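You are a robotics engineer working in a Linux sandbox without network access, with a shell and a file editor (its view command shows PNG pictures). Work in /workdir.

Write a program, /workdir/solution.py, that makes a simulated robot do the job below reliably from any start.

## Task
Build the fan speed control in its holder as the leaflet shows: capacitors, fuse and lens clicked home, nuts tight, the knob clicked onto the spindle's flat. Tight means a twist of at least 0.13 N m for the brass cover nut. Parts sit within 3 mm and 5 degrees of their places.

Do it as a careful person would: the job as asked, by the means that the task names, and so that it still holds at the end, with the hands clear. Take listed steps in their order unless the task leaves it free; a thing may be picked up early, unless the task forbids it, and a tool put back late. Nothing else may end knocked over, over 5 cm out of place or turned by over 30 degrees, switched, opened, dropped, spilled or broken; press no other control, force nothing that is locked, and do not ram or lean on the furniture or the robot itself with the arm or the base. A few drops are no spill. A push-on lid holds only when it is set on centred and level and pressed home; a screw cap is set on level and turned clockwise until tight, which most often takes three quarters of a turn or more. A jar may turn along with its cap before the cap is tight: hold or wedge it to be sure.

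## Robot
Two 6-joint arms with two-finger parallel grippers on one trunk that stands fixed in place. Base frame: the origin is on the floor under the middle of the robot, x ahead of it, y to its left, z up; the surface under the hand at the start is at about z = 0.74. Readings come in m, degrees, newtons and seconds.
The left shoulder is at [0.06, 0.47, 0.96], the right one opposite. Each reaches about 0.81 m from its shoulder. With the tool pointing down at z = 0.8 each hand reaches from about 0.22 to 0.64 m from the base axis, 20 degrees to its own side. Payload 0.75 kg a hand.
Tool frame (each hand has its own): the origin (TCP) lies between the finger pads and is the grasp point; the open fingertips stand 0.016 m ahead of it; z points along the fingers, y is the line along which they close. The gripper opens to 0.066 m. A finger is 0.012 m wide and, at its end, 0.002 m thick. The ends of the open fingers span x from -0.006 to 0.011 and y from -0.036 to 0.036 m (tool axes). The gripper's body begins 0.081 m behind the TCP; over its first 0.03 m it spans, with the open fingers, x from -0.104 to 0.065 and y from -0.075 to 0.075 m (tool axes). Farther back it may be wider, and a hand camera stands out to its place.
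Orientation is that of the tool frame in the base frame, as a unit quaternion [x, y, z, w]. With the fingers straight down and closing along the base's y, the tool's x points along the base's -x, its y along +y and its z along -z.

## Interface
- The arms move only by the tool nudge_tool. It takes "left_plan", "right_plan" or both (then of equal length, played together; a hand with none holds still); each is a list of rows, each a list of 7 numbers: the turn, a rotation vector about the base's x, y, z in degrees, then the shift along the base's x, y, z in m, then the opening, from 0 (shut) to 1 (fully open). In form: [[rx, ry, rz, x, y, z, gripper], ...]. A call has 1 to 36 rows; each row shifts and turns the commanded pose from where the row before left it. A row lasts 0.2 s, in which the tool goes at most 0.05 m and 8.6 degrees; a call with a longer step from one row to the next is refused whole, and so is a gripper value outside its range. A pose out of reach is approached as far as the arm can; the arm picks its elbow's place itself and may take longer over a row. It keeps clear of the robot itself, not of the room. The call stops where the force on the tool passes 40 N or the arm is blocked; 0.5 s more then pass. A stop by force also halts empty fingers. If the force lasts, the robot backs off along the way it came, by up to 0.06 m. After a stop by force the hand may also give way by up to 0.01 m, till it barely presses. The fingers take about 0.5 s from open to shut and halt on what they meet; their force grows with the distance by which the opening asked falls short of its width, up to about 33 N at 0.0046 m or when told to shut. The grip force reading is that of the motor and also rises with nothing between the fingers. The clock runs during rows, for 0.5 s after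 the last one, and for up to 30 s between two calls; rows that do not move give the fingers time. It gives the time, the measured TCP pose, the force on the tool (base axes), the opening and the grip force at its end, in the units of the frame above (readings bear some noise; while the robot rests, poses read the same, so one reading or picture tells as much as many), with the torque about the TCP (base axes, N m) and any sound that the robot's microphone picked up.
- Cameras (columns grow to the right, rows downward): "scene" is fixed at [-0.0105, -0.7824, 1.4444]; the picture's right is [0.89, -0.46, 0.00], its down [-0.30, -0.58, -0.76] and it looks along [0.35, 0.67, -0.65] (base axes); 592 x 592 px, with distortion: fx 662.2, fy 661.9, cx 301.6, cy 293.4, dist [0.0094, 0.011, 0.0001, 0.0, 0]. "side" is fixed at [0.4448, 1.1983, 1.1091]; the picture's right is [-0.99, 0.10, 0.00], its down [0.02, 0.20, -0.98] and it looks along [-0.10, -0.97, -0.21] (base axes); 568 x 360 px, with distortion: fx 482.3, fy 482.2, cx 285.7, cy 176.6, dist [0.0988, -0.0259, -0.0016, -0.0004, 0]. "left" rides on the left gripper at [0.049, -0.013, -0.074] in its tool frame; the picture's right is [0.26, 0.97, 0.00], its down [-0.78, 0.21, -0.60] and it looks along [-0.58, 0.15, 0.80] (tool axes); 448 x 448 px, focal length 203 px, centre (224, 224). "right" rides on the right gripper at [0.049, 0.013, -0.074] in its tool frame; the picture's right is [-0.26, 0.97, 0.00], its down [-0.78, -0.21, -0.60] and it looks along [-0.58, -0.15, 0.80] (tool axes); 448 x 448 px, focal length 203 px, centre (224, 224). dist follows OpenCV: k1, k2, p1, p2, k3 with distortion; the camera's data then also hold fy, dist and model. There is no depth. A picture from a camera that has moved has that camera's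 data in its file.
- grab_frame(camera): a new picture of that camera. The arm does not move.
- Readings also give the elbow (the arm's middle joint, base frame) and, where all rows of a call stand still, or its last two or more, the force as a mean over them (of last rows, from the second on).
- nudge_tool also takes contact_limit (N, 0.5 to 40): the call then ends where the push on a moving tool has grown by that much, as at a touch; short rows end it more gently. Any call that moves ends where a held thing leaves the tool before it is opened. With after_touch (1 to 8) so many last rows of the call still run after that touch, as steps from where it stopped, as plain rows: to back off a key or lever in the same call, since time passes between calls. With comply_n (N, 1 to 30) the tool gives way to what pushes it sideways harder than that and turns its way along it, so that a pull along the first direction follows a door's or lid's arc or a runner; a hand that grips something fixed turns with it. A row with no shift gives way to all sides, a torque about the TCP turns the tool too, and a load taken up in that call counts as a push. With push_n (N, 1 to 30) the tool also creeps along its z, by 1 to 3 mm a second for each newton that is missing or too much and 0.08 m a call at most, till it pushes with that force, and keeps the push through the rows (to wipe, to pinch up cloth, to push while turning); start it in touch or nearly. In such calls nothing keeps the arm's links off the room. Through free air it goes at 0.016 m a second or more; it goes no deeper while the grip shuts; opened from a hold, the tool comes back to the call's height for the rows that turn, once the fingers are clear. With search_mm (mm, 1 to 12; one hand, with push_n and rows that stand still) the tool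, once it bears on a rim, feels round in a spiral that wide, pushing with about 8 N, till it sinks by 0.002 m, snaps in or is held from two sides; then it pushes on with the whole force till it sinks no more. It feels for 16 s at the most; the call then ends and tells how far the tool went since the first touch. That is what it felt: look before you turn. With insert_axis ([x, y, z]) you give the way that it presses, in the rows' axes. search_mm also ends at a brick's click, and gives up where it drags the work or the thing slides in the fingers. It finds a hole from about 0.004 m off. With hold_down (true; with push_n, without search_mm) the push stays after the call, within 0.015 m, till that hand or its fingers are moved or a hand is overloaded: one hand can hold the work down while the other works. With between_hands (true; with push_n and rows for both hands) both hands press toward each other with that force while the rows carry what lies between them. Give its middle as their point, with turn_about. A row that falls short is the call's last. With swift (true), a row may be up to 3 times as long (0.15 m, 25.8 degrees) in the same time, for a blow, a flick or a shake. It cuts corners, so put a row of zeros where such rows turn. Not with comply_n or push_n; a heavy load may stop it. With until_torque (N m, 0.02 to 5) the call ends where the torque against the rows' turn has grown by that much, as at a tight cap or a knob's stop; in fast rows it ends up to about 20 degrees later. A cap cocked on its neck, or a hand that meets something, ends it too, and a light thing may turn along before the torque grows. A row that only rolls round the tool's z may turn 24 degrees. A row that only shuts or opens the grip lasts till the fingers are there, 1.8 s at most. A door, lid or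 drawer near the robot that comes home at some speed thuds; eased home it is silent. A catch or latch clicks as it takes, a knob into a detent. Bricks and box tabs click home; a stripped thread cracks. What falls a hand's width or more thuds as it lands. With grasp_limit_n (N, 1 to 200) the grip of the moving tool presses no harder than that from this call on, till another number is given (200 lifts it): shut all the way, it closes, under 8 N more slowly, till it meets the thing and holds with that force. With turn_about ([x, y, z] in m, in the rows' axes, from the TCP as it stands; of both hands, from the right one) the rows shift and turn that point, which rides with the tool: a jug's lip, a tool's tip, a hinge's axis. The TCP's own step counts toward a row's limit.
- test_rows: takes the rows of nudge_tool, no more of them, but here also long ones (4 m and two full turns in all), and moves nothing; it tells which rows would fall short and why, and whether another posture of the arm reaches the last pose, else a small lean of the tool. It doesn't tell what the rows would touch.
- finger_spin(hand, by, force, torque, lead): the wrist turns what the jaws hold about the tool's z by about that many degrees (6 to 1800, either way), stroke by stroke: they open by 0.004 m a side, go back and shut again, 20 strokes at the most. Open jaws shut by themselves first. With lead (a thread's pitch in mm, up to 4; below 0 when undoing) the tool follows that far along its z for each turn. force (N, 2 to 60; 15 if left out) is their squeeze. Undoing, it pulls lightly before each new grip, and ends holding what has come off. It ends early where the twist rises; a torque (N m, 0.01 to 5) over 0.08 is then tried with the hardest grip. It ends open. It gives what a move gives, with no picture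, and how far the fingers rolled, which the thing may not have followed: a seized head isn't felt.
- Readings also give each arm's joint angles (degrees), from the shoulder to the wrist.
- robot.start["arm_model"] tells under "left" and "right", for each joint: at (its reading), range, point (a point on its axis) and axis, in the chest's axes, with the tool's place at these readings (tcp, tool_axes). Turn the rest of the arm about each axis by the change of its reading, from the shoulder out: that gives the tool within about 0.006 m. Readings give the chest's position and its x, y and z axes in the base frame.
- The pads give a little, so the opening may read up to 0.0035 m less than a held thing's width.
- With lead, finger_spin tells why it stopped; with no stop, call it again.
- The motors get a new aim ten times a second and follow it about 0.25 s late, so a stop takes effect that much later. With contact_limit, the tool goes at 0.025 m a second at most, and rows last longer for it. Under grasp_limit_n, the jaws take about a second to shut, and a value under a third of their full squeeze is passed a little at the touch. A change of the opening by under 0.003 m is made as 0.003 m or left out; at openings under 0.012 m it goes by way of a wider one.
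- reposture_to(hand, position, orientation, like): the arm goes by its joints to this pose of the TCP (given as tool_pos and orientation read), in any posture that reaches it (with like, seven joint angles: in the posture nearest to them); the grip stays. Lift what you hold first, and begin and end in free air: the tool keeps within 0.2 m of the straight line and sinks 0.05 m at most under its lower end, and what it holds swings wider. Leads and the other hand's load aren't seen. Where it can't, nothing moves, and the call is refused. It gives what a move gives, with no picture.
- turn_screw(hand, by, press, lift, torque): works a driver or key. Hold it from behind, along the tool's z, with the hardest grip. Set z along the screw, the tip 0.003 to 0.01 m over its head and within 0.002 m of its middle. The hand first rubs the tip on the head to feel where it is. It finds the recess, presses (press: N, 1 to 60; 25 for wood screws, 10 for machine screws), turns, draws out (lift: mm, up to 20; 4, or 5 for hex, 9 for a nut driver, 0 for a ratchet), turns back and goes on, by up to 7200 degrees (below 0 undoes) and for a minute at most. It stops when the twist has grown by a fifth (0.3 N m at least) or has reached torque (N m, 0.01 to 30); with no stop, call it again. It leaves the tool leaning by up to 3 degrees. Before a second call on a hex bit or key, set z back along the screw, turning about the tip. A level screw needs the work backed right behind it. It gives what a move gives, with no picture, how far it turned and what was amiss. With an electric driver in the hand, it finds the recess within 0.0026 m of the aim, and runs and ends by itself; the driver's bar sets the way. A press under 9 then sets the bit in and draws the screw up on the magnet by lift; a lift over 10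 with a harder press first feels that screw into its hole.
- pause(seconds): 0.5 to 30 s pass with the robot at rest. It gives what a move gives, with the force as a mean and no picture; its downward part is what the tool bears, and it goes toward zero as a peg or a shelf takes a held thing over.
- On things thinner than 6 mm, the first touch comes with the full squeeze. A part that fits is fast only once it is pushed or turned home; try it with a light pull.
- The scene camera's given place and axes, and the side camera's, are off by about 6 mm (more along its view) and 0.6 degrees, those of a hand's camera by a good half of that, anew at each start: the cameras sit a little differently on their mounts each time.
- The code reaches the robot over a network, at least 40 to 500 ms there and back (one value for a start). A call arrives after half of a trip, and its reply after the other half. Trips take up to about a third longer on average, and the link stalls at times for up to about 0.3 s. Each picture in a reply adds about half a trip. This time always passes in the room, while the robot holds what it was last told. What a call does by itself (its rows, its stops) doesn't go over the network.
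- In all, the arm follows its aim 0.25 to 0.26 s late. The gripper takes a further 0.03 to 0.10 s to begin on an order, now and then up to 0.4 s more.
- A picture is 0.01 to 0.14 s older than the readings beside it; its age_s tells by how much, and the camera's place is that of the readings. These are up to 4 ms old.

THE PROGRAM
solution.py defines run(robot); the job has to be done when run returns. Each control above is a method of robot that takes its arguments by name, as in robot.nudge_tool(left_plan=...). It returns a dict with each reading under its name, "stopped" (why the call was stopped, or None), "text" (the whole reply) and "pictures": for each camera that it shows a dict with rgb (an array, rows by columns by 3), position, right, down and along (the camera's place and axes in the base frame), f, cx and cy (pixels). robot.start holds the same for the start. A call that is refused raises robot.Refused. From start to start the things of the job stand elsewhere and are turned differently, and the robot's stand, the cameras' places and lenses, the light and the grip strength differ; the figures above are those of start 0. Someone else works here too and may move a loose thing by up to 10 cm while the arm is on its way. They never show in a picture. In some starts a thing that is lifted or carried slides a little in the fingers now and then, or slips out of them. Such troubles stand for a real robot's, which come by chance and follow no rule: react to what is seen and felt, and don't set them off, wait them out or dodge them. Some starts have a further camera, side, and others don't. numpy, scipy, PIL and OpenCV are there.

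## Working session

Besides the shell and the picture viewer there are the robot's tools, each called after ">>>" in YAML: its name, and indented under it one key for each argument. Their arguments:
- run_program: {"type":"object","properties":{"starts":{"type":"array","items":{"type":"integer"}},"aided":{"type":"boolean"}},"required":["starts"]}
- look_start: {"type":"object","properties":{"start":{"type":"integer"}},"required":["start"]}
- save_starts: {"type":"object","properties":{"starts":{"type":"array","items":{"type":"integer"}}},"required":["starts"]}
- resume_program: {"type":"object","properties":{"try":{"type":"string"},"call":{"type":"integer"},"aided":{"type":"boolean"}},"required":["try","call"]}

Start 0 reads:
clock: 0.0
left_tool_pos: [0.3281, 0.1321, 1.0014]
left_orientation: [0.002, 1.0, 0.009, -0.007]
left_force: [-0.4, 0.8, -0.8]
left_torque: [-0.03, -0.03, 0.02]
left_gripper_width: 0.0659
left_grasp_force: 0.0
left_joint angles: [51.6, 15.5, 0.0, 80.6, 0.0, 85.2, 51.3]
left_elbow: [0.1451, 0.3619, 1.2329]
right_tool_pos: [0.2694, -0.1054, 1.0753]
right_orientation: [-0.002, 1.0, -0.01, -0.006]
right_force: [0.9, 0.0, -0.5]
right_torque: [-0.01, 0.02, 0.02]
right_gripper_width: 0.0659
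right_grasp_force: 0.1
right_joint angles: [60.1, 13.4, 0.0, 69.5, 0.1, 98.4, 59.9]
right_elbow: [0.123, -0.3601, 1.238]
chest position: [-0.0003, -0.0001, 0.9601]
chest axes: [[1.0, 0.0, 0.0], [0.0, 1.0, 0.0], [0.0, 0.0, 1.0]]
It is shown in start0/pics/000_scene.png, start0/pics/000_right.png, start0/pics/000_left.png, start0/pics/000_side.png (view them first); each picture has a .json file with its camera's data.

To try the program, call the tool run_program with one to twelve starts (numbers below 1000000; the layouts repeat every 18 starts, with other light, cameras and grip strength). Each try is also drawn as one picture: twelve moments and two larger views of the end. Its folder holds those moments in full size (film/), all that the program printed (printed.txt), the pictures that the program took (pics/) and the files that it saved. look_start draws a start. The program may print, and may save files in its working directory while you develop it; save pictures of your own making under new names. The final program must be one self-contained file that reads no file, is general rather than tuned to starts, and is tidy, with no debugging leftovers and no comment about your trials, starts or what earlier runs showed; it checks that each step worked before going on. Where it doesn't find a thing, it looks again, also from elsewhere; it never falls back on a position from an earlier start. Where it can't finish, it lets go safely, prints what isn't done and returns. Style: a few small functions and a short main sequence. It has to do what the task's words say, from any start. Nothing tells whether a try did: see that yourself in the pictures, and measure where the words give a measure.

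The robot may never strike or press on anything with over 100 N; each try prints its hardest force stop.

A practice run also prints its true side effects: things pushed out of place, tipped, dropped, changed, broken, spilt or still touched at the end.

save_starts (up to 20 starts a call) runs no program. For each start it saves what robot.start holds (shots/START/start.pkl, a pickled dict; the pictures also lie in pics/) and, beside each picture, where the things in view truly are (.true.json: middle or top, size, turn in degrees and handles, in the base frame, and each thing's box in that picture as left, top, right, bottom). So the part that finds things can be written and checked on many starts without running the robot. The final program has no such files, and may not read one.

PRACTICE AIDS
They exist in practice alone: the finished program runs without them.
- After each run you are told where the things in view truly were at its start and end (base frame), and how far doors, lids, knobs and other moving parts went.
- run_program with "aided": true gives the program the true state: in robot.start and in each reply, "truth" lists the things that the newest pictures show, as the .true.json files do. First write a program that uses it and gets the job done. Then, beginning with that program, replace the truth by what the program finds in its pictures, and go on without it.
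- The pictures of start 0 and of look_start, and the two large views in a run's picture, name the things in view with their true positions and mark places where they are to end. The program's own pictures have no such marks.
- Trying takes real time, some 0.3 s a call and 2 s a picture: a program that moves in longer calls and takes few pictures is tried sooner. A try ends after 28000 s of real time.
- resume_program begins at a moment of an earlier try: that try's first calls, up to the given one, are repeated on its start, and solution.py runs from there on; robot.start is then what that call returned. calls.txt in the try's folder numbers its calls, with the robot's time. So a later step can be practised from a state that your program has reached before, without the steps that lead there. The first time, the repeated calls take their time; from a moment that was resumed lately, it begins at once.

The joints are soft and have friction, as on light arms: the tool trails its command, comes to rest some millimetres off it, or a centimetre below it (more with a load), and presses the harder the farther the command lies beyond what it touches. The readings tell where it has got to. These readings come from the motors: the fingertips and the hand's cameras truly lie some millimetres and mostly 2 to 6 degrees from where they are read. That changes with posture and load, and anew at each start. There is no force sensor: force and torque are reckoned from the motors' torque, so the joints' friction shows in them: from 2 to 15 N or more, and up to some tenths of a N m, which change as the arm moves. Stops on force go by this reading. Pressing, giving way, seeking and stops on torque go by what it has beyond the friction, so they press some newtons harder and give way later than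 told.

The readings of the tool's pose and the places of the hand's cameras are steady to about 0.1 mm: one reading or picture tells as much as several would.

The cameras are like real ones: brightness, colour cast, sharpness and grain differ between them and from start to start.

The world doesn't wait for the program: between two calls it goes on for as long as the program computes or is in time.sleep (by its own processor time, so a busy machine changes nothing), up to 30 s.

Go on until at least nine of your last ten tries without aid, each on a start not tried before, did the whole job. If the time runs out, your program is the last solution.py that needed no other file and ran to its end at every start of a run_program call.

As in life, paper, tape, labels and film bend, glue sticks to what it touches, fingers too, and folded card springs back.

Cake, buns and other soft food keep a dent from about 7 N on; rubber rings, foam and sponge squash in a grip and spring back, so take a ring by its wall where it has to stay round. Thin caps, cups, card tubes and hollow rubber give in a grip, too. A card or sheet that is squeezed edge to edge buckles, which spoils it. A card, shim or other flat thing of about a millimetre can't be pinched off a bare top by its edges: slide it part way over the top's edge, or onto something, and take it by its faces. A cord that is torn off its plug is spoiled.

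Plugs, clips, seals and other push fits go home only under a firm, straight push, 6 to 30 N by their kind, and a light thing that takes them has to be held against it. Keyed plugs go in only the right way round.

```bash
cd /workdir; ls -laR . | head -50; for f in start0/pics/*.json; do echo $f; cat $f; echo; done; nproc; python3 -c "import cv2,scipy,numpy;print(cv2.__version__,scipy.__version__,numpy.__version__)"
```

```text
.:
total 16
drwxr-xr-x  4 agent agent 4096 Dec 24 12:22 .
drwxr-xr-x 22 root  root  4096 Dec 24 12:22 ..
drwxr-xr-x  2 agent agent 4096 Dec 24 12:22 pics
drwxr-xr-x  3 agent agent 4096 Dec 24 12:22 start0

./pics:
total 8
drwxr-xr-x 2 agent agent 4096 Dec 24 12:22 .
drwxr-xr-x 4 agent agent 4096 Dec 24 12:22 ..

./start0:
total 12
drwxr-xr-x 3 agent agent 4096 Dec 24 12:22 .
drwxr-xr-x 4 agent agent 4096 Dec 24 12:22 ..
drwxr-xr-x 2 agent agent 4096 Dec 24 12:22 pics

./start0/pics:
total 1352
drwxr-xr-x 2 agent agent   4096 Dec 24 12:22 .
drwxr-xr-x 3 agent agent   4096 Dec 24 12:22 ..
-rw-r--r-- 1 agent agent    196 Jan  1  1970 000_left.json
-rw-r--r-- 1 agent agent 265460 Jan  1  1970 000_left.png
-rw-r--r-- 1 agent agent    198 Jan  1  1970 000_right.json
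-rw-r--r-- 1 agent agent 336222 Jan  1  1970 000_right.png
-rw-r--r-- 1 agent agent    273 Jan  1  1970 000_scene.json
-rw-r--r-- 1 agent agent 457372 Jan  1  1970 000_scene.png
-rw-r--r-- 1 agent agent    277 Jan  1  1970 000_side.json
-rw-r--r-- 1 agent agent 293537 Jan  1  1970 000_side.png
start0/pics/000_left.json
{"position": [0.2807, 0.1181, 1.0761], "right": [-0.251, 0.9677, 0.0222], "down": [0.7853, 0.1902, 0.5892], "along": [0.566, 0.1652, -0.8077], "f": 203.0, "cx": 224.0, "cy": 224.0, "age_s": 0.017}
start0/pics/000_right.json
{"position": [0.2213, -0.0909, 1.1491], "right": [0.254, 0.967, -0.0203], "down": [0.7834, -0.1935, 0.5905], "along": [0.5671, -0.1659, -0.8067], "f": 203.0, "cx": 224.0, "cy": 224.0, "age_s": 0.02}
start0/pics/000_scene.json
{"position": [-0.0105, -0.7824, 1.4444], "right": [0.8875, -0.4609, 0.0], "down": [-0.2993, -0.5762, -0.7605], "along": [0.3505, 0.6749, -0.6493], "f": 662.2, "cx": 301.6, "cy": 293.4, "fy": 661.9, "dist": [0.0094, 0.011, 0.0001, 0.0, 0], "model": "radial", "age_s": 0.028}
start0/pics/000_side.json
{"position": [0.4448, 1.1983, 1.1091], "right": [-0.9947, 0.1032, 0.0], "down": [0.0212, 0.2045, -0.9786], "along": [-0.101, -0.9734, -0.2056], "f": 482.3, "cx": 285.7, "cy": 176.6, "fy": 482.2, "dist": [0.0988, -0.0259, -0.0016, -0.0004, 0], "model": "radial", "age_s": 0.035}
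2
4.12.0 1.16.1 2.3.5
```

View /workdir/start0/pics/000_scene.png

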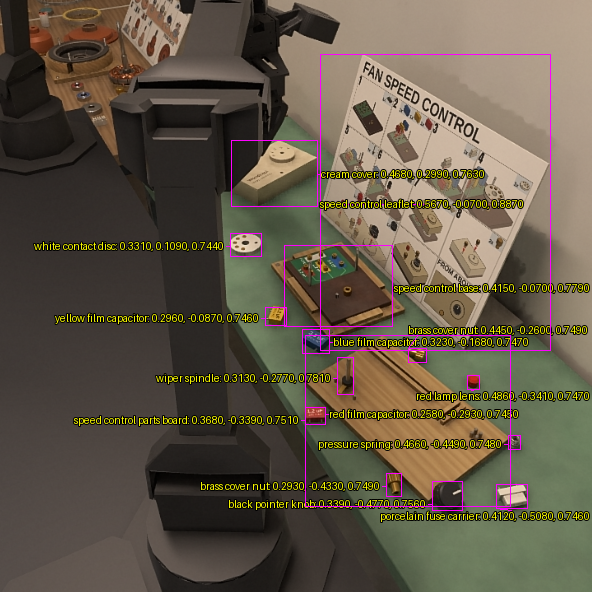

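View /workdir/start0/pics/000_right.png

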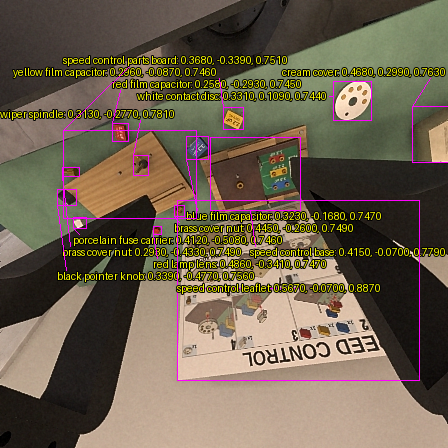

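View /workdir/start0/pics/000_left.png

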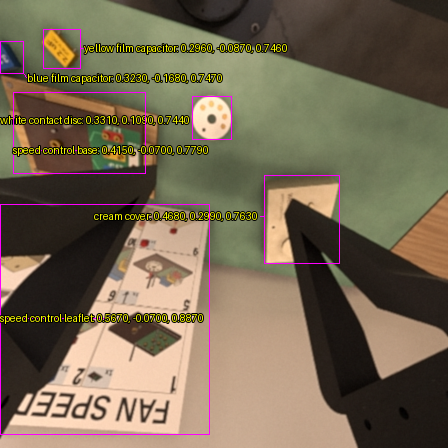

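View /workdir/start0/pics/000_side.png

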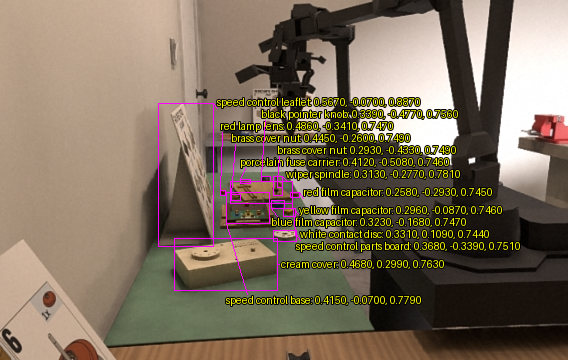

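>>> save_starts:
  starts: [0,1,2,3,4,5,6,7,8,9,10,11,12,13,14,15,16,17]

```text
shots/0: start.pkl, pics/000_scene.true.json, pics/000_right.true.json, pics/000_left.true.json, pics/000_side.true.json
shots/1: start.pkl, pics/000_scene.true.json, pics/000_right.true.json, pics/000_left.true.json, pics/000_side.true.json
shots/2: start.pkl, pics/000_scene.true.json, pics/000_right.true.json, pics/000_left.true.json, pics/000_side.true.json
shots/3: start.pkl, pics/000_scene.true.json, pics/000_right.true.json, pics/000_left.true.json, pics/000_side.true.json
shots/4: start.pkl, pics/000_scene.true.json, pics/000_right.true.json, pics/000_left.true.json, pics/000_side.true.json
shots/5: start.pkl, pics/000_scene.true.json, pics/000_right.true.json, pics/000_left.true.json, pics/000_side.true.json
shots/6: start.pkl, pics/000_scene.true.json, pics/000_right.true.json, pics/000_left.true.json, pics/000_side.true.json
shots/7: start.pkl, pics/000_scene.true.json, pics/000_right.true.json, pics/000_left.true.json, pics/000_side.true.json
shots/8: start.pkl, pics/000_scene.true.json, pics/000_right.true.json, pics/000_left.true.json, pics/000_side.true.json
shots/9: start.pkl, pics/000_scene.true.json, pics/000_right.true.json, pics/000_left.true.json, pics/000_side.true.json
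shots/10: start.pkl, pics/000_scene.true.json, pics/000_right.true.json, pics/000_left.true.json, pics/000_side.true.json
shots/11: start.pkl, pics/000_scene.true.json, pics/000_right.true.json, pics/000_left.true.json, pics/000_side.true.json
shots/12: start.pkl, pics/000_scene.true.json, pics/000_right.true.json, pics/000_left.true.json, pics/000_side.true.json
shots/13: start.pkl, pics/000_scene.true.json, pics/000_right.true.json, pics/000_left.true.json, pics/000_side.true.json
shots/14: start.pkl, pics/000_scene.true.json, pics/000_right.true.json, pics/000_left.true.json, pics/000_side.true.json
shots/15: start.pkl, pics/000_scene.true.json, pics/000_right.true.json, pics/000_left.true.json, pics/000_side.true.json
shots/16: start.pkl, pics/000_scene.true.json, pics/000_right.true.json, pics/000_left.true.json, pics/000_side.true.json
shots/17: start.pkl, pics/000_scene.true.json, pics/000_right.true.json, pics/000_left.true.json, pics/000_side.true.json
```

```bash
cd /workdir; ls shots/0 shots/0/pics; cat shots/0/pics/000_scene.true.json; python3 -c "
import pickle
d=pickle.load(open('shots/0/start.pkl','rb'))
for k,v in d.items():
    if k=='pictures':
        for c,p in v.items(): print(c,{a:(b.shape if a=='rgb' else b) for a,b in p.items()})
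    else: print(k,':',v)
"; pip list 2>/dev/null; free -g
```

```text
shots/0:
pics
start.pkl

shots/0/pics:
000_left.json
000_left.png
000_left.true.json
000_right.json
000_right.png
000_right.true.json
000_scene.json
000_scene.png
000_scene.true.json
000_side.json
000_side.png
000_side.true.json
{"time_s": 0.0, "things": [{"name": "white contact disc", "centre": [0.331, 0.109, 0.744], "size": [0.056, 0.053, 0.009], "yaw": 63.0, "tilt": 0, "foot_top_z": [0.74, 0.749], "box": [230, 233, 261, 256]}, {"name": "wiper spindle", "centre": [0.313, -0.277, 0.781], "size": [0.016, 0.03, 0.059], "yaw": 120.0, "tilt": 0, "foot_top_z": [0.752, 0.811], "box": [337, 357, 353, 394]}, {"name": "pressure spring", "centre": [0.466, -0.449, 0.748], "size": [0.013, 0.013, 0.016], "yaw": -44.0, "tilt": 0, "foot_top_z": [0.74, 0.756], "box": [508, 435, 520, 449]}, {"name": "cream cover", "centre": [0.468, 0.299, 0.763], "size": [0.17, 0.11, 0.047], "yaw": 19.0, "tilt": 0, "foot_top_z": [0.74, 0.787], "box": [231, 140, 317, 206]}, {"name": "red film capacitor", "centre": [0.258, -0.293, 0.745], "size": [0.026, 0.011, 0.024], "yaw": 155.0, "tilt": 90, "foot_top_z": [0.74, 0.751], "box": [305, 407, 325, 424]}, {"name": "yellow film capacitor", "centre": [0.296, -0.087, 0.746], "size": [0.03, 0.012, 0.027], "yaw": 49.0, "tilt": 90, "foot_top_z": [0.74, 0.752], "box": [265, 307, 286, 325]}, {"name": "blue film capacitor", "centre": [0.323, -0.168, 0.747], "size": [0.034, 0.014, 0.03], "yaw": 113.0, "tilt": 90, "foot_top_z": [0.74, 0.754], "box": [302, 329, 329, 353]}, {"name": "porcelain fuse carrier", "centre": [0.412, -0.508, 0.746], "size": [0.013, 0.034, 0.027], "yaw": -106.0, "tilt": 90, "foot_top_z": [0.74, 0.753], "box": [496, 484, 527, 508]}, {"name": "brass cover nut", "centre": [0.293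, -0.433, 0.749], "size": [0.018, 0.018, 0.024], "yaw": -112.0, "tilt": 90, "foot_top_z": [0.74, 0.758], "box": [386, 473, 401, 496]}, {"name": "brass cover nut", "centre": [0.445, -0.26, 0.749], "size": [0.018, 0.018, 0.024], "yaw": 38.0, "tilt": 90, "foot_top_z": [0.738, 0.76], "box": [408, 348, 426, 362]}, {"name": "red lamp lens", "centre": [0.486, -0.341, 0.747], "size": [0.016, 0.016, 0.014], "yaw": -94.0, "tilt": 0, "foot_top_z": [0.74, 0.754], "box": [467, 375, 479, 389]}, {"name": "black pointer knob", "centre": [0.339, -0.477, 0.756], "size": [0.032, 0.032, 0.018], "yaw": -93.0, "tilt": 33, "foot_top_z": [0.738, 0.774], "box": [432, 481, 462, 510]}, {"name": "speed control base", "centre": [0.415, -0.07, 0.779], "size": [0.17, 0.11, 0.059], "yaw": -90.0, "tilt": 0, "foot_top_z": [0.75, 0.809], "box": [284, 245, 392, 326]}, {"name": "speed control leaflet", "centre": [0.567, -0.07, 0.887], "size": [0.42, 0.121, 0.295], "yaw": -88.0, "tilt": 0, "foot_top_z": [0.74, 1.035], "box": [320, 54, 550, 350]}, {"name": "speed control parts board", "centre": [0.368, -0.339, 0.751], "size": [0.24, 0.15, 0.022], "yaw": -80.0, "tilt": 0, "foot_top_z": [0.74, 0.762], "box": [305, 335, 510, 506]}]}stopped : None
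text : clock: 0.0
left_tool_pos: [0.3281, 0.1321, 1.0014]
left_orientation: [0.002, 1.0, 0.009, -0.007]
left_force: [-0.4, 0.8, -0.8]
left_torque: [-0.03, -0.03, 0.02]
left_gripper_width: 0.0659
left_grasp_force: 0.0
left_joint angles: [51.6, 15.5, 0.0, 80.6, 0.0, 85.2, 51.3]
left_elbow: [0.1451, 0.3619, 1.2329]
right_tool_pos: [0.2694, -0.1054, 1.0753]
right_orientation: [-0.002, 1.0, -0.01, -0.006]
right_force: [0.9, 0.0, -0.5]
right_torque: [-0.01, 0.02, 0.02]
right_gripper_width: 0.0659
right_grasp_force: 0.1
right_joint angles: [60.1, 13.4, 0.0, 69.5, 0.1, 98.4, 59.9]
right_elbow: [0.123, -0.3601, 1.238]
chest position: [-0.0003, -0.0001, 0.9601]
chest axes: [[1.0, 0.0, 0.0], [0.0, 1.0, 0.0], [0.0, 0.0, 1.0]]
clock : 0.0
left_tool_pos : [0.3281, 0.1321, 1.0014]
left_orientation : [0.002, 1.0, 0.009, -0.007]
left_force : [-0.4, 0.8, -0.8]
left_torque : [-0.03, -0.03, 0.02]
left_gripper_width : 0.0659
left_grasp_force : 0.0
left_joint angles : [51.6, 15.5, 0.0, 80.6, 0.0, 85.2, 51.3]
left_elbow : [0.1451, 0.3619, 1.2329]
right_tool_pos : [0.2694, -0.1054, 1.0753]
right_orientation : [-0.002, 1.0, -0.01, -0.006]
right_force : [0.9, 0.0, -0.5]
right_torque : [-0.01, 0.02, 0.02]
right_gripper_width : 0.0659
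right_grasp_force : 0.1
right_joint angles : [60.1, 13.4, 0.0, 69.5, 0.1, 98.4, 59.9]
right_elbow : [0.123, -0.3601, 1.238]
chest position : [-0.0003, -0.0001, 0.9601]
chest axes : [[1.0, 0.0, 0.0], [0.0, 1.0, 0.0], [0.0, 0.0, 1.0]]
scene {'position': array([-0.0105, -0.7824,  1.4444]), 'right': array([ 0.8875, -0.4609,  0.    ]), 'down': array([-0.2993, -0.5762, -0.7605]), 'along': array([ 0.3505,  0.6749, -0.6493]), 'f': 662.2, 'cx': 301.6, 'cy': 293.4, 'fy': 661.9, 'dist': array([0.0094, 0.011 , 0.0001, 0.    , 0.    ]), 'model': 'radial', 'age_s': 0.028, 'rgb': (592, 592, 3)}
right {'position': array([ 0.2213, -0.0909,  1.1491]), 'right': array([ 0.254 ,  0.967 , -0.0203]), 'down': array([ 0.7834, -0.1935,  0.5905]), 'along': array([ 0.5671, -0.1659, -0.8067]), 'f': 203.0, 'cx': 224.0, 'cy': 224.0, 'age_s': 0.02, 'rgb': (448, 448, 3)}
left {'position': array([0.2807, 0.1181, 1.0761]), 'right': array([-0.251 ,  0.9677,  0.0222]), 'down': array([0.7853, 0.1902, 0.5892]), 'along': array([ 0.566 ,  0.1652, -0.8077]), 'f': 203.0, 'cx': 224.0, 'cy': 224.0, 'age_s': 0.017, 'rgb': (448, 448, 3)}
side {'position': array([0.4448, 1.1983, 1.1091]), 'right': array([-0.9947,  0.1032,  0.    ]), 'down': array([ 0.0212,  0.2045, -0.9786]), 'along': array([-0.101 , -0.9734, -0.2056]), 'f': 482.3, 'cx': 285.7, 'cy': 176.6, 'fy': 482.2, 'dist': array([ 0.0988, -0.0259, -0.0016, -0.0004,  0.    ]), 'model': 'radial', 'age_s': 0.035, 'rgb': (360, 568, 3)}
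arm_model : {'left': {'at': [51.57, 15.47, 0.0, 80.63, 0.02, 85.19, 51.31], 'range': [[-175.0, 175.0], [-104.0, 70.0], [0.0, 0.0], [2.0, 178.0], [-175.0, 175.0], [-105.0, 126.0], [-175.0, 175.0]], 'point': [[0.06, 0.47, -0.048], [0.06, 0.47, 0.0], [0.06, 0.47, 0.0], [0.1454, 0.3624, 0.2732], [0.269, 0.2066, 0.252], [0.3308, 0.1287, 0.2414], [0.3293, 0.1305, 0.1366]], 'axis': [[0.0, 0.0, -1.0], [0.7833, 0.6216, 0.0], [0.0, 0.0, 0.0], [0.7833, 0.6216, 0.0], [-0.6181, 0.7789, 0.1063], [0.7833, 0.6216, -0.0003], [0.0143, -0.0175, 0.9997]], 'slides': [False, False, False, False, False, False, False], 'tcp': [0.3281, 0.1322, 0.0417], 'tool_axes': [[-0.9999, 0.0036, 0.0135], [0.0038, 0.9998, 0.0175], [-0.0135, 0.0175, -0.9998]]}, 'right': {'at': [60.11, 13.38, 0.0, 69.54, 0.07, 98.4, 59.87], 'range': [[-175.0, 175.0], [-104.0, 70.0], [0.0, 0.0], [2.0, 178.0], [-175.0, 175.0], [-105.0, 126.0], [-175.0, 175.0]], 'point': [[0.06, -0.47, -0.0481], [0.06, -0.47, 0.0], [0.06, -0.47, 0.0], [0.1235, -0.3596, 0.2781], [0.2224, -0.1875, 0.3027], [0.2718, -0.1015, 0.315], [0.2705, -0.1035, 0.2103]], 'axis': [[0.0, 0.0, 1.0], [-0.867, 0.4983, 0.0], [0.0, 0.0, 0.0], [-0.867, 0.4983, 0.0], [0.4945, 0.8604, 0.1232], [-0.8671, 0.4982, 0.0013], [-0.0125, -0.0193, -0.9997]], 'slides': [False, False, False, False, False, False, False], 'tcp': [0.2694, -0.1053, 0.1153], 'tool_axes': [[-0.9999, -0.0035, 0.0118], [-0.0038, 0.9998, -0.0193], [-0.0117, -0.0193, -0.9997]]}}
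               total        used        free      shared  buff/cache   available
Mem:               3           0           3           0           0           3
Swap:              0           0           0
```

```bash
cd /workdir; mkdir -p tmp; python3 -c "
import cv2,numpy as np
for j in range(2):
  ims=[cv2.imread(f'shots/{i}/pics/000_scene.png') for i in range(9*j,9*j+9)]
  print([i.shape for i in ims])
  cv2.imwrite(f'tmp/m{j}.png',np.vstack([np.hstack(ims[k*3:k*3+3]) for k in range(3)]))
"
```

```text
[(592, 592, 3), (592, 592, 3), (592, 592, 3), (592, 592, 3), (592, 592, 3), (592, 592, 3), (592, 592, 3), (592, 592, 3), (592, 592, 3)]
[(592, 592, 3), (592, 592, 3), (592, 592, 3), (592, 592, 3), (592, 592, 3), (592, 592, 3), (592, 592, 3), (592, 592, 3), (592, 592, 3)]
```

View /workdir/tmp/m0.png

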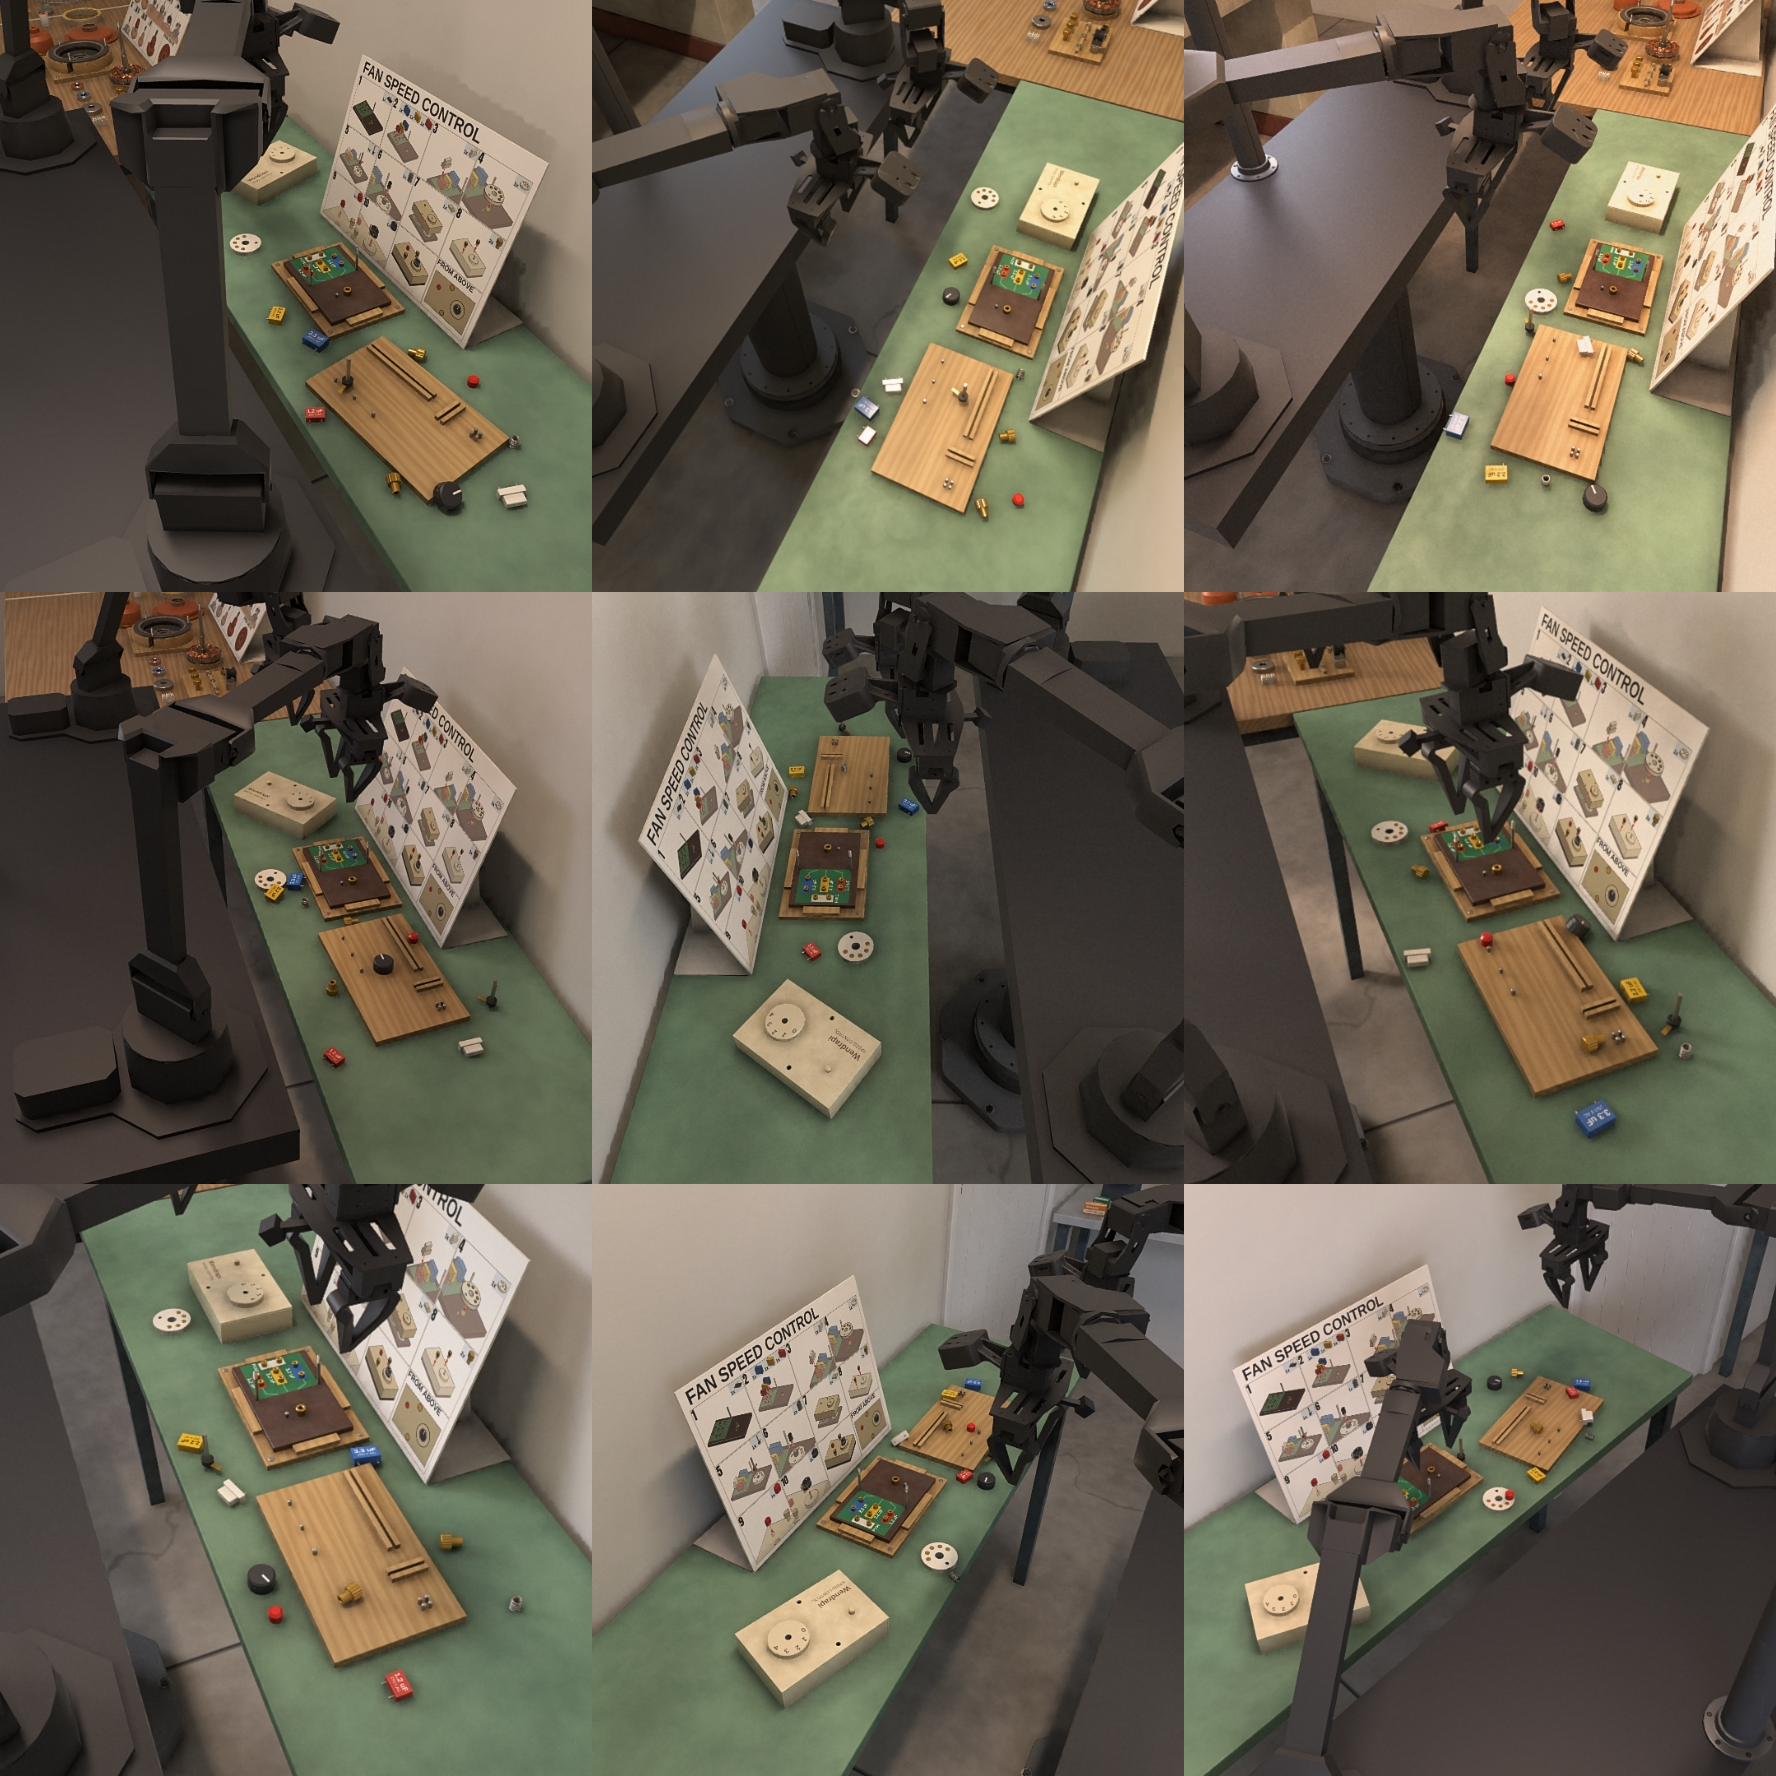

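View /workdir/tmp/m1.png

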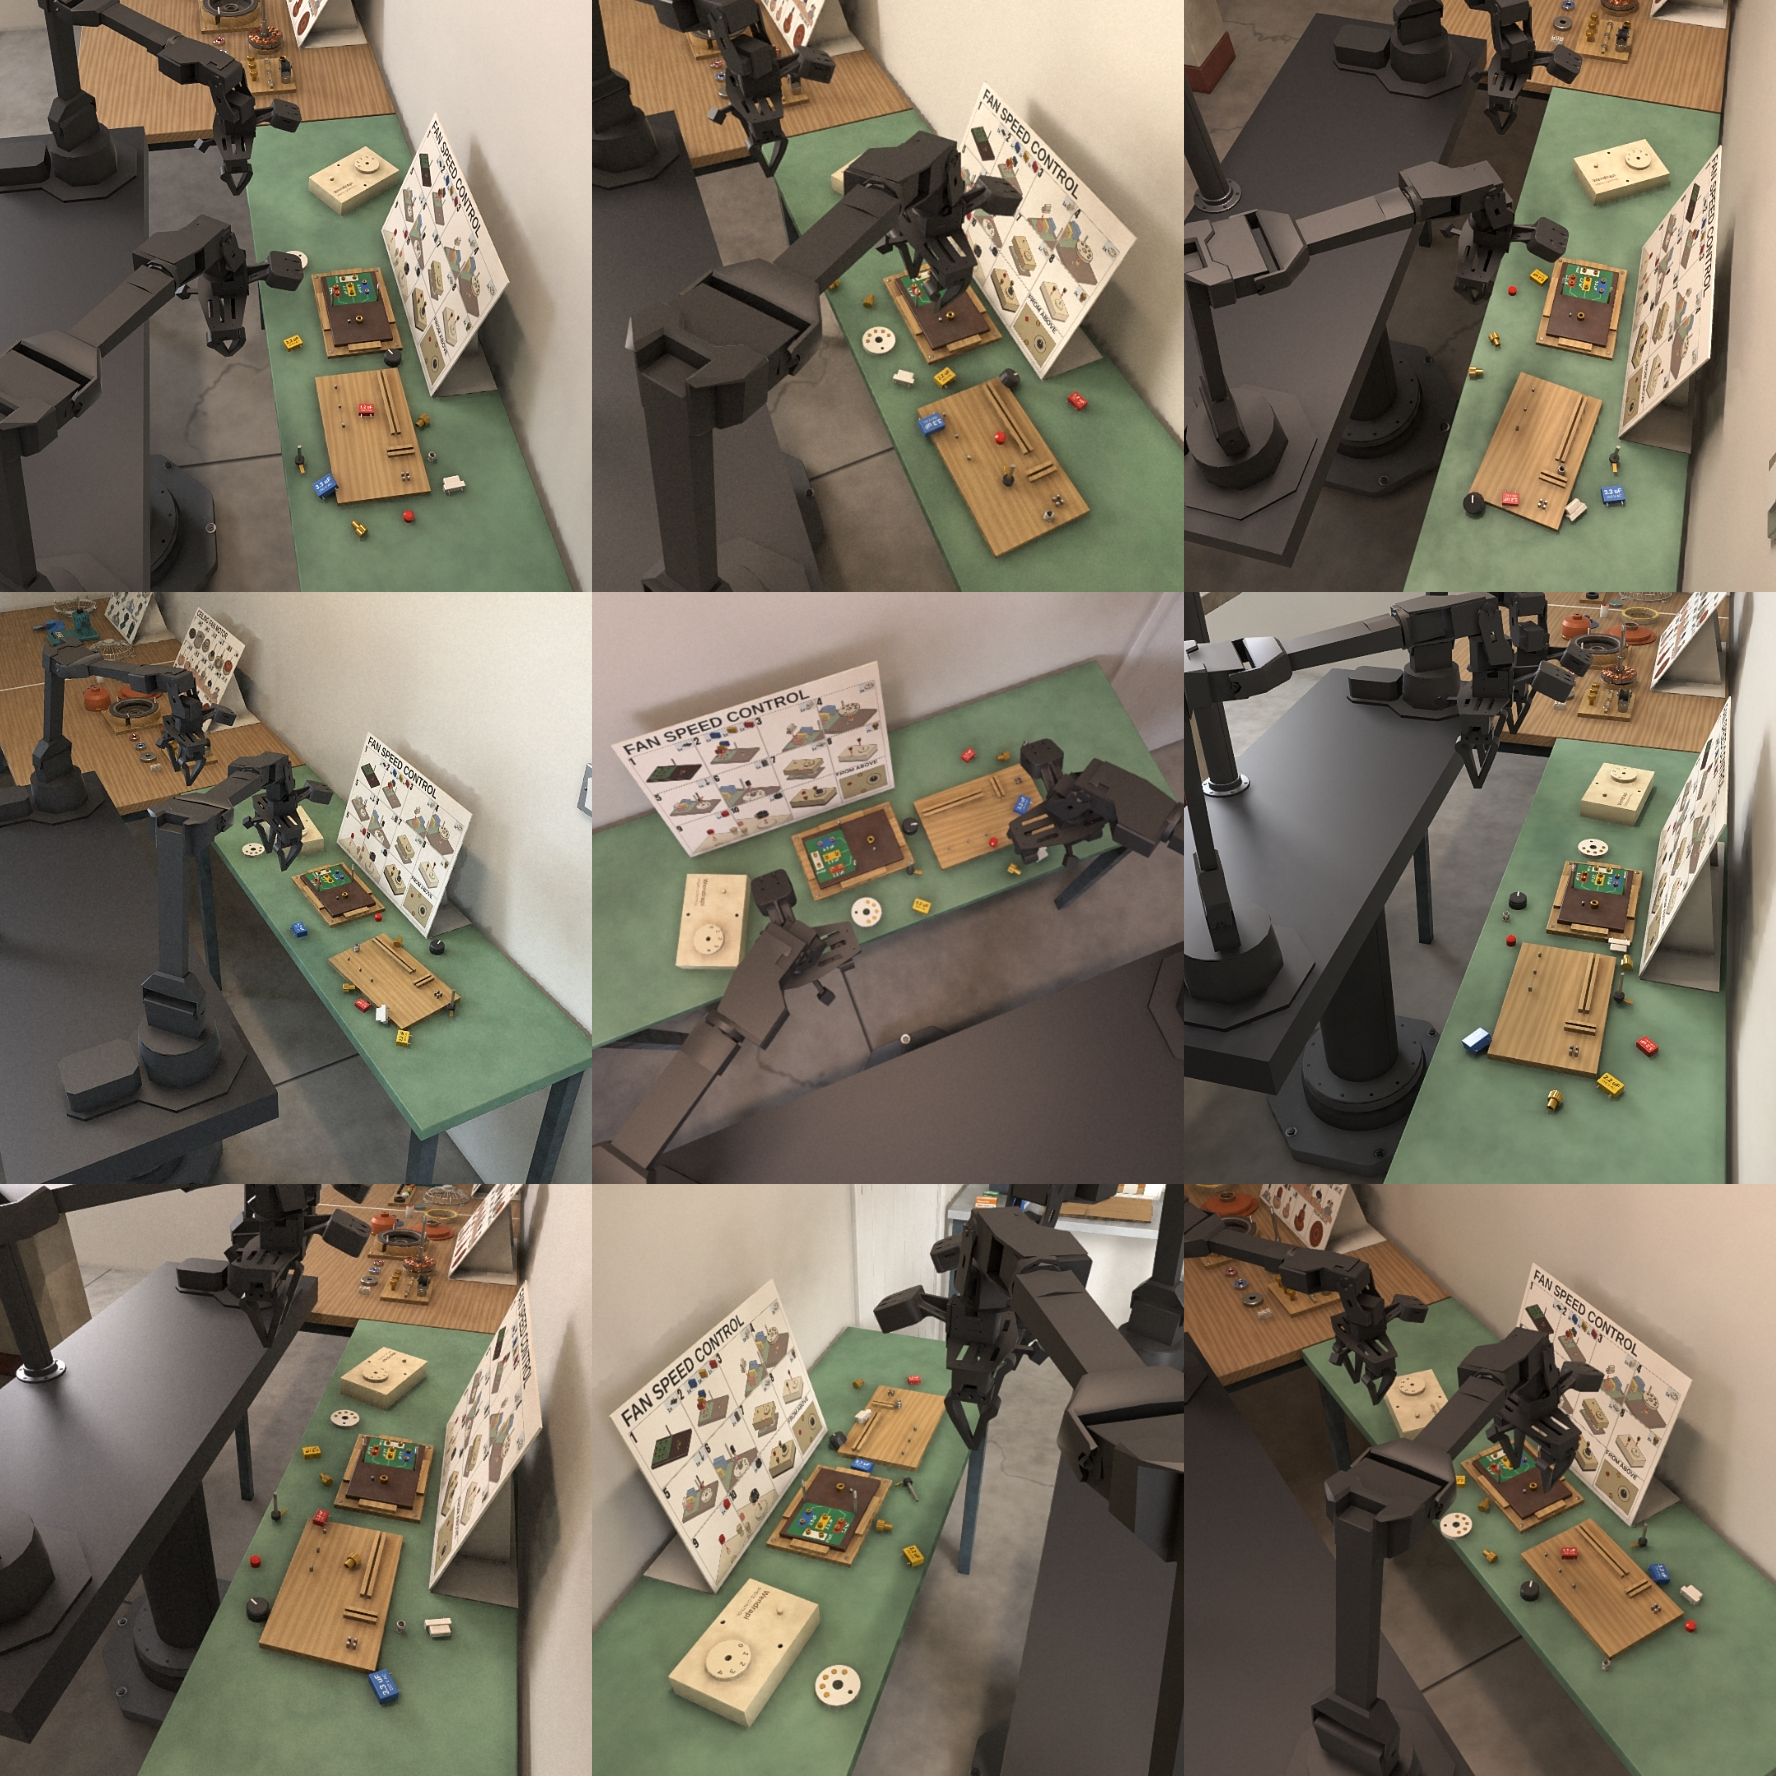

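```bash
cd /workdir; python3 -c "
import json,glob,collections
R=collections.defaultdict(list)
for i in range(18):
  seen={}
  for f in sorted(glob.glob(f'shots/{i}/pics/*.true.json')):
    for t in json.load(open(f))['things']:
      seen[(t['name'],tuple(t['centre']))]=t
  for (n,c),t in seen.items(): R[n].append((i,t))
for n in R:
  print(n,R[n][0][1]['size'], set(tuple(t['size']) for i,t in R[n]))
  print(' | '.join('%d: %d %d %d y%d t%d'%(i,*[round(1000*x) for x in t['centre']],t['yaw'],t['tilt']) for i,t in R[n]))
"
```

```text
white contact disc [0.056, 0.053, 0.009] {(0.056, 0.053, 0.009)}
0: 331 109 744 y63 t0 | 1: 439 241 744 y-16 t0 | 2: 401 -59 744 y-154 t0 | 3: 284 -45 744 y137 t0 | 4: 405 188 744 y25 t0 | 5: 355 63 744 y-129 t0 | 6: 366 168 744 y-126 t0 | 7: 432 97 744 y-117 t0 | 8: 340 -151 744 y52 t0 | 9: 465 225 744 y130 t0 | 10: 386 -96 744 y-3 t0 | 11: 427 123 744 y-162 t0 | 12: 460 182 744 y-179 t0 | 13: 440 -1 744 y162 t0 | 14: 488 89 744 y-162 t0 | 15: 358 128 744 y7 t0 | 16: 389 274 744 y-104 t0 | 17: 408 -97 744 y-116 t0
wiper spindle [0.016, 0.03, 0.059] {(0.016, 0.03, 0.059)}
0: 313 -277 781 y120 t0 | 1: 545 -190 781 y72 t0 | 2: 398 -123 769 y37 t0 | 3: 523 -414 769 y38 t0 | 4: 463 -379 769 y55 t0 | 5: 545 -431 769 y115 t0 | 6: 333 -144 769 y-149 t0 | 7: 453 -165 769 y-13 t0 | 8: 465 -186 769 y-143 t0 | 9: 417 -230 769 y-173 t0 | 10: 463 -398 781 y-23 t0 | 11: 616 -318 769 y-167 t0 | 12: 585 -507 769 y148 t0 | 13: 480 -114 769 y151 t0 | 14: 585 -305 769 y-106 t0 | 15: 318 -170 769 y-30 t0 | 16: 414 -109 745 y69 t97 | 17: 647 -306 769 y74 t0
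pressure spring [0.013, 0.013, 0.016] {(0.013, 0.013, 0.016)}
0: 466 -449 748 y-44 t0 | 1: 624 -107 746 y-4 t90 | 2: 503 -377 748 y73 t0 | 3: 325 -123 748 y165 t0 | 4: 454 -239 760 y132 t0 | 5: 543 -466 748 y26 t0 | 6: 572 -459 748 y-109 t0 | 7: 396 122 746 y-119 t90 | 8: 324 -394 746 y102 t90 | 9: 632 -245 748 y-32 t0 | 10: 488 -468 760 y-1 t0 | 11: 535 -355 760 y12 t0 | 12: 505 -274 760 y90 t0 | 13: 650 -426 748 y-120 t0 | 14: 374 -154 748 y99 t0 | 15: 536 -330 748 y179 t0 | 16: 501 -336 760 y157 t0 | 17: 453 -461 748 y0 t0
cream cover [0.17, 0.11, 0.047] {(0.17, 0.11, 0.047)}
0: 468 299 763 y19 t0 | 1: 582 271 763 y-92 t0 | 2: 516 289 763 y-93 t0 | 3: 368 162 763 y-53 t0 | 4: 460 360 763 y-35 t0 | 5: 459 278 763 y138 t0 | 6: 476 178 763 y-90 t0 | 7: 515 315 763 y69 t0 | 8: 401 223 763 y64 t0 | 9: 629 441 763 y31 t0 | 10: 532 274 763 y-62 t0 | 11: 535 332 763 y34 t0 | 12: 574 199 763 y-96 t0 | 13: 522 265 763 y158 t0 | 14: 512 283 763 y82 t0 | 15: 406 286 763 y-112 t0 | 16: 515 264 763 y83 t0 | 17: 504 209 763 y77 t0
red film capacitor [0.026, 0.011, 0.024] {(0.026, 0.011, 0.024)}
0: 258 -293 745 y155 t90 | 1: 433 -307 745 y79 t90 | 2: 374 150 745 y-137 t90 | 3: 269 -450 745 y115 t90 | 4: 476 199 745 y-49 t90 | 5: 430 43 749 y-167 t106 | 6: 412 -498 745 y90 t90 | 7: 477 -99 745 y-107 t90 | 8: 424 -467 757 y153 t90 | 9: 541 -150 757 y171 t90 | 10: 630 -327 745 y103 t90 | 11: 465 -417 757 y9 t90 | 12: 443 -414 745 y-72 t90 | 13: 669 -310 745 y115 t90 | 14: 629 -383 745 y-40 t90 | 15: 388 -167 757 y-96 t90 | 16: 503 -453 745 y27 t90 | 17: 529 -265 757 y148 t90
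yellow film capacitor [0.03, 0.012, 0.027] {(0.03, 0.012, 0.027)}
0: 296 -87 746 y49 t90 | 1: 444 71 746 y56 t90 | 2: 436 -388 746 y21 t90 | 3: 278 -85 751 y40 t100 | 4: 551 -237 746 y6 t90 | 5: 540 -366 746 y-96 t90 | 6: 322 -93 746 y-36 t90 | 7: 598 -308 758 y-173 t90 | 8: 331 -239 746 y-10 t90 | 9: 438 16 746 y-161 t90 | 10: 459 -210 746 y-162 t90 | 11: 423 27 746 y-28 t90 | 12: 468 -526 746 y-130 t90 | 13: 410 -99 746 y49 t90 | 14: 583 -468 746 y148 t90 | 15: 322 8 746 y27 t90 | 16: 364 37 746 y-46 t90 | 17: 467 -3 746 y-34 t90
blue film capacitor [0.034, 0.014, 0.03] {(0.034, 0.014, 0.03)}
0: 323 -168 747 y113 t90 | 1: 417 -264 747 y-14 t90 | 2: 356 -340 747 y91 t90 | 3: 328 -66 749 y-118 t99 | 4: 325 -137 747 y-38 t90 | 5: 410 -501 747 y8 t90 | 6: 515 -204 750 y167 t103 | 7: 579 -389 747 y-164 t90 | 8: 432 -508 747 y36 t90 | 9: 452 -278 754 y-161 t96 | 10: 399 -279 759 y3 t90 | 11: 622 -373 747 y-159 t90 | 12: 426 -153 747 y86 t90 | 13: 525 -362 759 y134 t90 | 14: 398 -439 754 y-128 t108 | 15: 531 -418 747 y-54 t90 | 16: 508 -139 747 y-7 t90 | 17: 632 -373 750 y68 t103
porcelain fuse carrier [0.013, 0.034, 0.027] {(0.013, 0.034, 0.027)}
0: 412 -508 746 y-106 t90 | 1: 437 -212 746 y-61 t90 | 2: 500 -140 758 y-153 t90 | 3: 464 -484 746 y-90 t90 | 4: 520 -103 747 y38 t99 | 5: 312 -213 746 y-104 t90 | 6: 342 -195 746 y-162 t90 | 7: 621 -132 755 y0 t111 | 8: 359 -424 758 y-142 t90 | 9: 654 -298 746 y95 t90 | 10: 396 -184 746 y50 t90 | 11: 568 -410 750 y-35 t54 | 12: 460 -461 755 y-172 t115 | 13: 429 -352 746 y-170 t90 | 14: 565 -182 748 y-89 t107 | 15: 583 -314 746 y-69 t90 | 16: 554 -276 759 y-8 t101 | 17: 651 -433 746 y5 t90
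brass cover nut [0.018, 0.018, 0.024] {(0.018, 0.018, 0.024)}
0: 293 -433 749 y-112 t90 | 0: 445 -260 749 y38 t90 | 1: 638 -337 749 y-51 t90 | 1: 637 -219 749 y-147 t90 | 2: 425 10 749 y41 t90 | 2: 580 -123 749 y-22 t90 | 3: 385 -192 749 y-1 t90 | 3: 308 -327 752 y178 t180 | 4: 402 -90 749 y-51 t90 | 4: 550 -174 749 y-170 t90 | 5: 367 -50 749 y120 t90 | 5: 449 -424 761 y23 t90 | 6: 549 -360 749 y-22 t90 | 6: 409 -390 761 y177 t90 | 7: 422 -248 749 y54 t90 | 7: 554 -201 761 y-139 t90 | 8: 557 -447 749 y-142 t90 | 8: 407 -332 761 y89 t90 | 9: 632 -179 749 y-145 t90 | 9: 490 -348 749 y124 t90 | 10: 354 54 749 y-143 t90 | 10: 402 -9 749 y51 t90 | 11: 374 -135 749 y-53 t90 | 11: 356 -207 749 y13 t90 | 12: 438 -363 749 y-22 t90 | 12: 595 -295 761 y131 t90 | 13: 642 -372 749 y84 t90 | 13: 414 -294 749 y-145 t90 | 14: 517 -511 749 y-101 t90 | 14: 582 -220 749 y5 t90 | 15: 367 -64 749 y135 t90 | 15: 451 -247 761 y-75 t90 | 16: 422 -10 749 y-177 t90 | 16: 610 -402 749 y-109 t90 | 17: 420 -189 749 y101 t90 | 17: 476 -84 749 y33 t90
red lamp lens [0.016, 0.016, 0.014] {(0.016, 0.016, 0.014)}
0: 486 -341 747 y-94 t0 | 1: 682 -303 747 y-85 t0 | 2: 404 -236 747 y-100 t0 | 3: 465 -265 759 y-85 t0 | 4: 375 -41 747 y-94 t0 | 5: 401 -228 759 y-141 t0 | 6: 331 -376 747 y87 t0 | 7: 516 -224 759 y-151 t0 | 8: 328 -166 756 y-27 t0 | 9: 571 -339 747 y-65 t0 | 10: 485 -341 759 y97 t0 | 11: 379 -18 747 y-36 t0 | 12: 606 -191 747 y-4 t0 | 13: 478 -276 759 y61 t0 | 14: 395 -210 747 y170 t0 | 15: 313 -271 747 y22 t0 | 16: 391 -365 747 y-14 t0 | 17: 609 -477 747 y128 t0
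black pointer knob [0.032, 0.032, 0.018] {(0.032, 0.032, 0.018)}
0: 339 -477 756 y-93 t33 | 1: 463 -11 749 y153 t0 | 2: 571 -377 749 y36 t0 | 3: 397 -310 761 y0 t0 | 4: 333 -295 749 y60 t0 | 5: 524 -248 757 y129 t38 | 6: 332 -329 749 y-161 t0 | 7: 435 -103 749 y10 t0 | 8: 569 -390 749 y101 t0 | 9: 612 -40 749 y28 t0 | 10: 551 -254 757 y-77 t37 | 11: 411 -439 756 y5 t32 | 12: 665 -336 749 y-60 t0 | 13: 570 -141 749 y166 t0 | 14: 384 -107 749 y8 t0 | 15: 346 -354 749 y58 t0 | 16: 575 -194 756 y-135 t32 | 17: 435 -286 749 y-45 t0
speed control base [0.17, 0.11, 0.059] {(0.17, 0.11, 0.059)}
0: 415 -70 779 y-90 t0 | 1: 565 30 779 y-90 t0 | 2: 515 30 779 y-90 t0 | 3: 415 -70 779 y-90 t0 | 4: 465 30 779 y-90 t0 | 5: 465 -70 779 y-90 t0 | 6: 465 -70 779 y-90 t0 | 7: 565 30 779 y-90 t0 | 8: 465 -70 779 y-90 t0 | 9: 565 80 779 y-90 t0 | 10: 515 -70 779 y-90 t0 | 11: 515 -20 779 y-90 t0 | 12: 565 -70 779 y-90 t0 | 13: 565 -20 779 y-90 t0 | 14: 515 -70 779 y-90 t0 | 15: 465 -20 779 y-90 t0 | 16: 515 -20 779 y-90 t0 | 17: 565 -70 779 y-90 t0
speed control leaflet [0.42, 0.121, 0.295] {(0.42, 0.121, 0.295)}
0: 567 -70 887 y-88 t0 | 1: 721 30 887 y-90 t0 | 2: 671 30 887 y-90 t0 | 3: 565 -77 887 y-90 t0 | 4: 621 30 887 y-90 t0 | 5: 621 -70 887 y-90 t0 | 6: 626 -57 887 y-90 t0 | 7: 718 47 887 y-91 t0 | 8: 621 -80 887 y-89 t0 | 9: 721 80 887 y-90 t0 | 10: 664 -60 887 y-90 t0 | 11: 671 -58 887 y-89 t0 | 12: 724 -86 887 y-90 t0 | 13: 723 65 887 y-91 t0 | 14: 666 -36 887 y-91 t0 | 15: 618 -43 887 y-88 t0 | 16: 671 -20 887 y-90 t0 | 17: 722 -53 887 y-89 t0
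speed control parts board [0.24, 0.15, 0.022] {(0.24, 0.15, 0.022)}
0: 368 -339 751 y-80 t0 | 1: 540 -235 751 y-90 t0 | 2: 490 -235 751 y-90 t0 | 3: 404 -320 751 y-87 t0 | 4: 440 -235 751 y-90 t0 | 5: 440 -335 751 y-90 t0 | 6: 440 -335 751 y-90 t0 | 7: 540 -235 751 y-90 t0 | 8: 418 -366 751 y-78 t0 | 9: 540 -185 751 y-90 t0 | 10: 470 -363 751 y-88 t0 | 11: 489 -318 751 y-98 t0 | 12: 530 -378 751 y-82 t0 | 13: 540 -285 751 y-90 t0 | 14: 490 -335 751 y-90 t0 | 15: 440 -285 751 y-90 t0 | 16: 490 -285 751 y-90 t0 | 17: 540 -335 751 y-90 t0Traceback (most recent call last):
  File "<string>", line 11, in <module>
    print(n,R[n][0][1]['size'], set(tuple(t['size']) for i,t in R[n]))
            ~~~~~~~~~~^^^^^^^^
KeyError: 'size'
```

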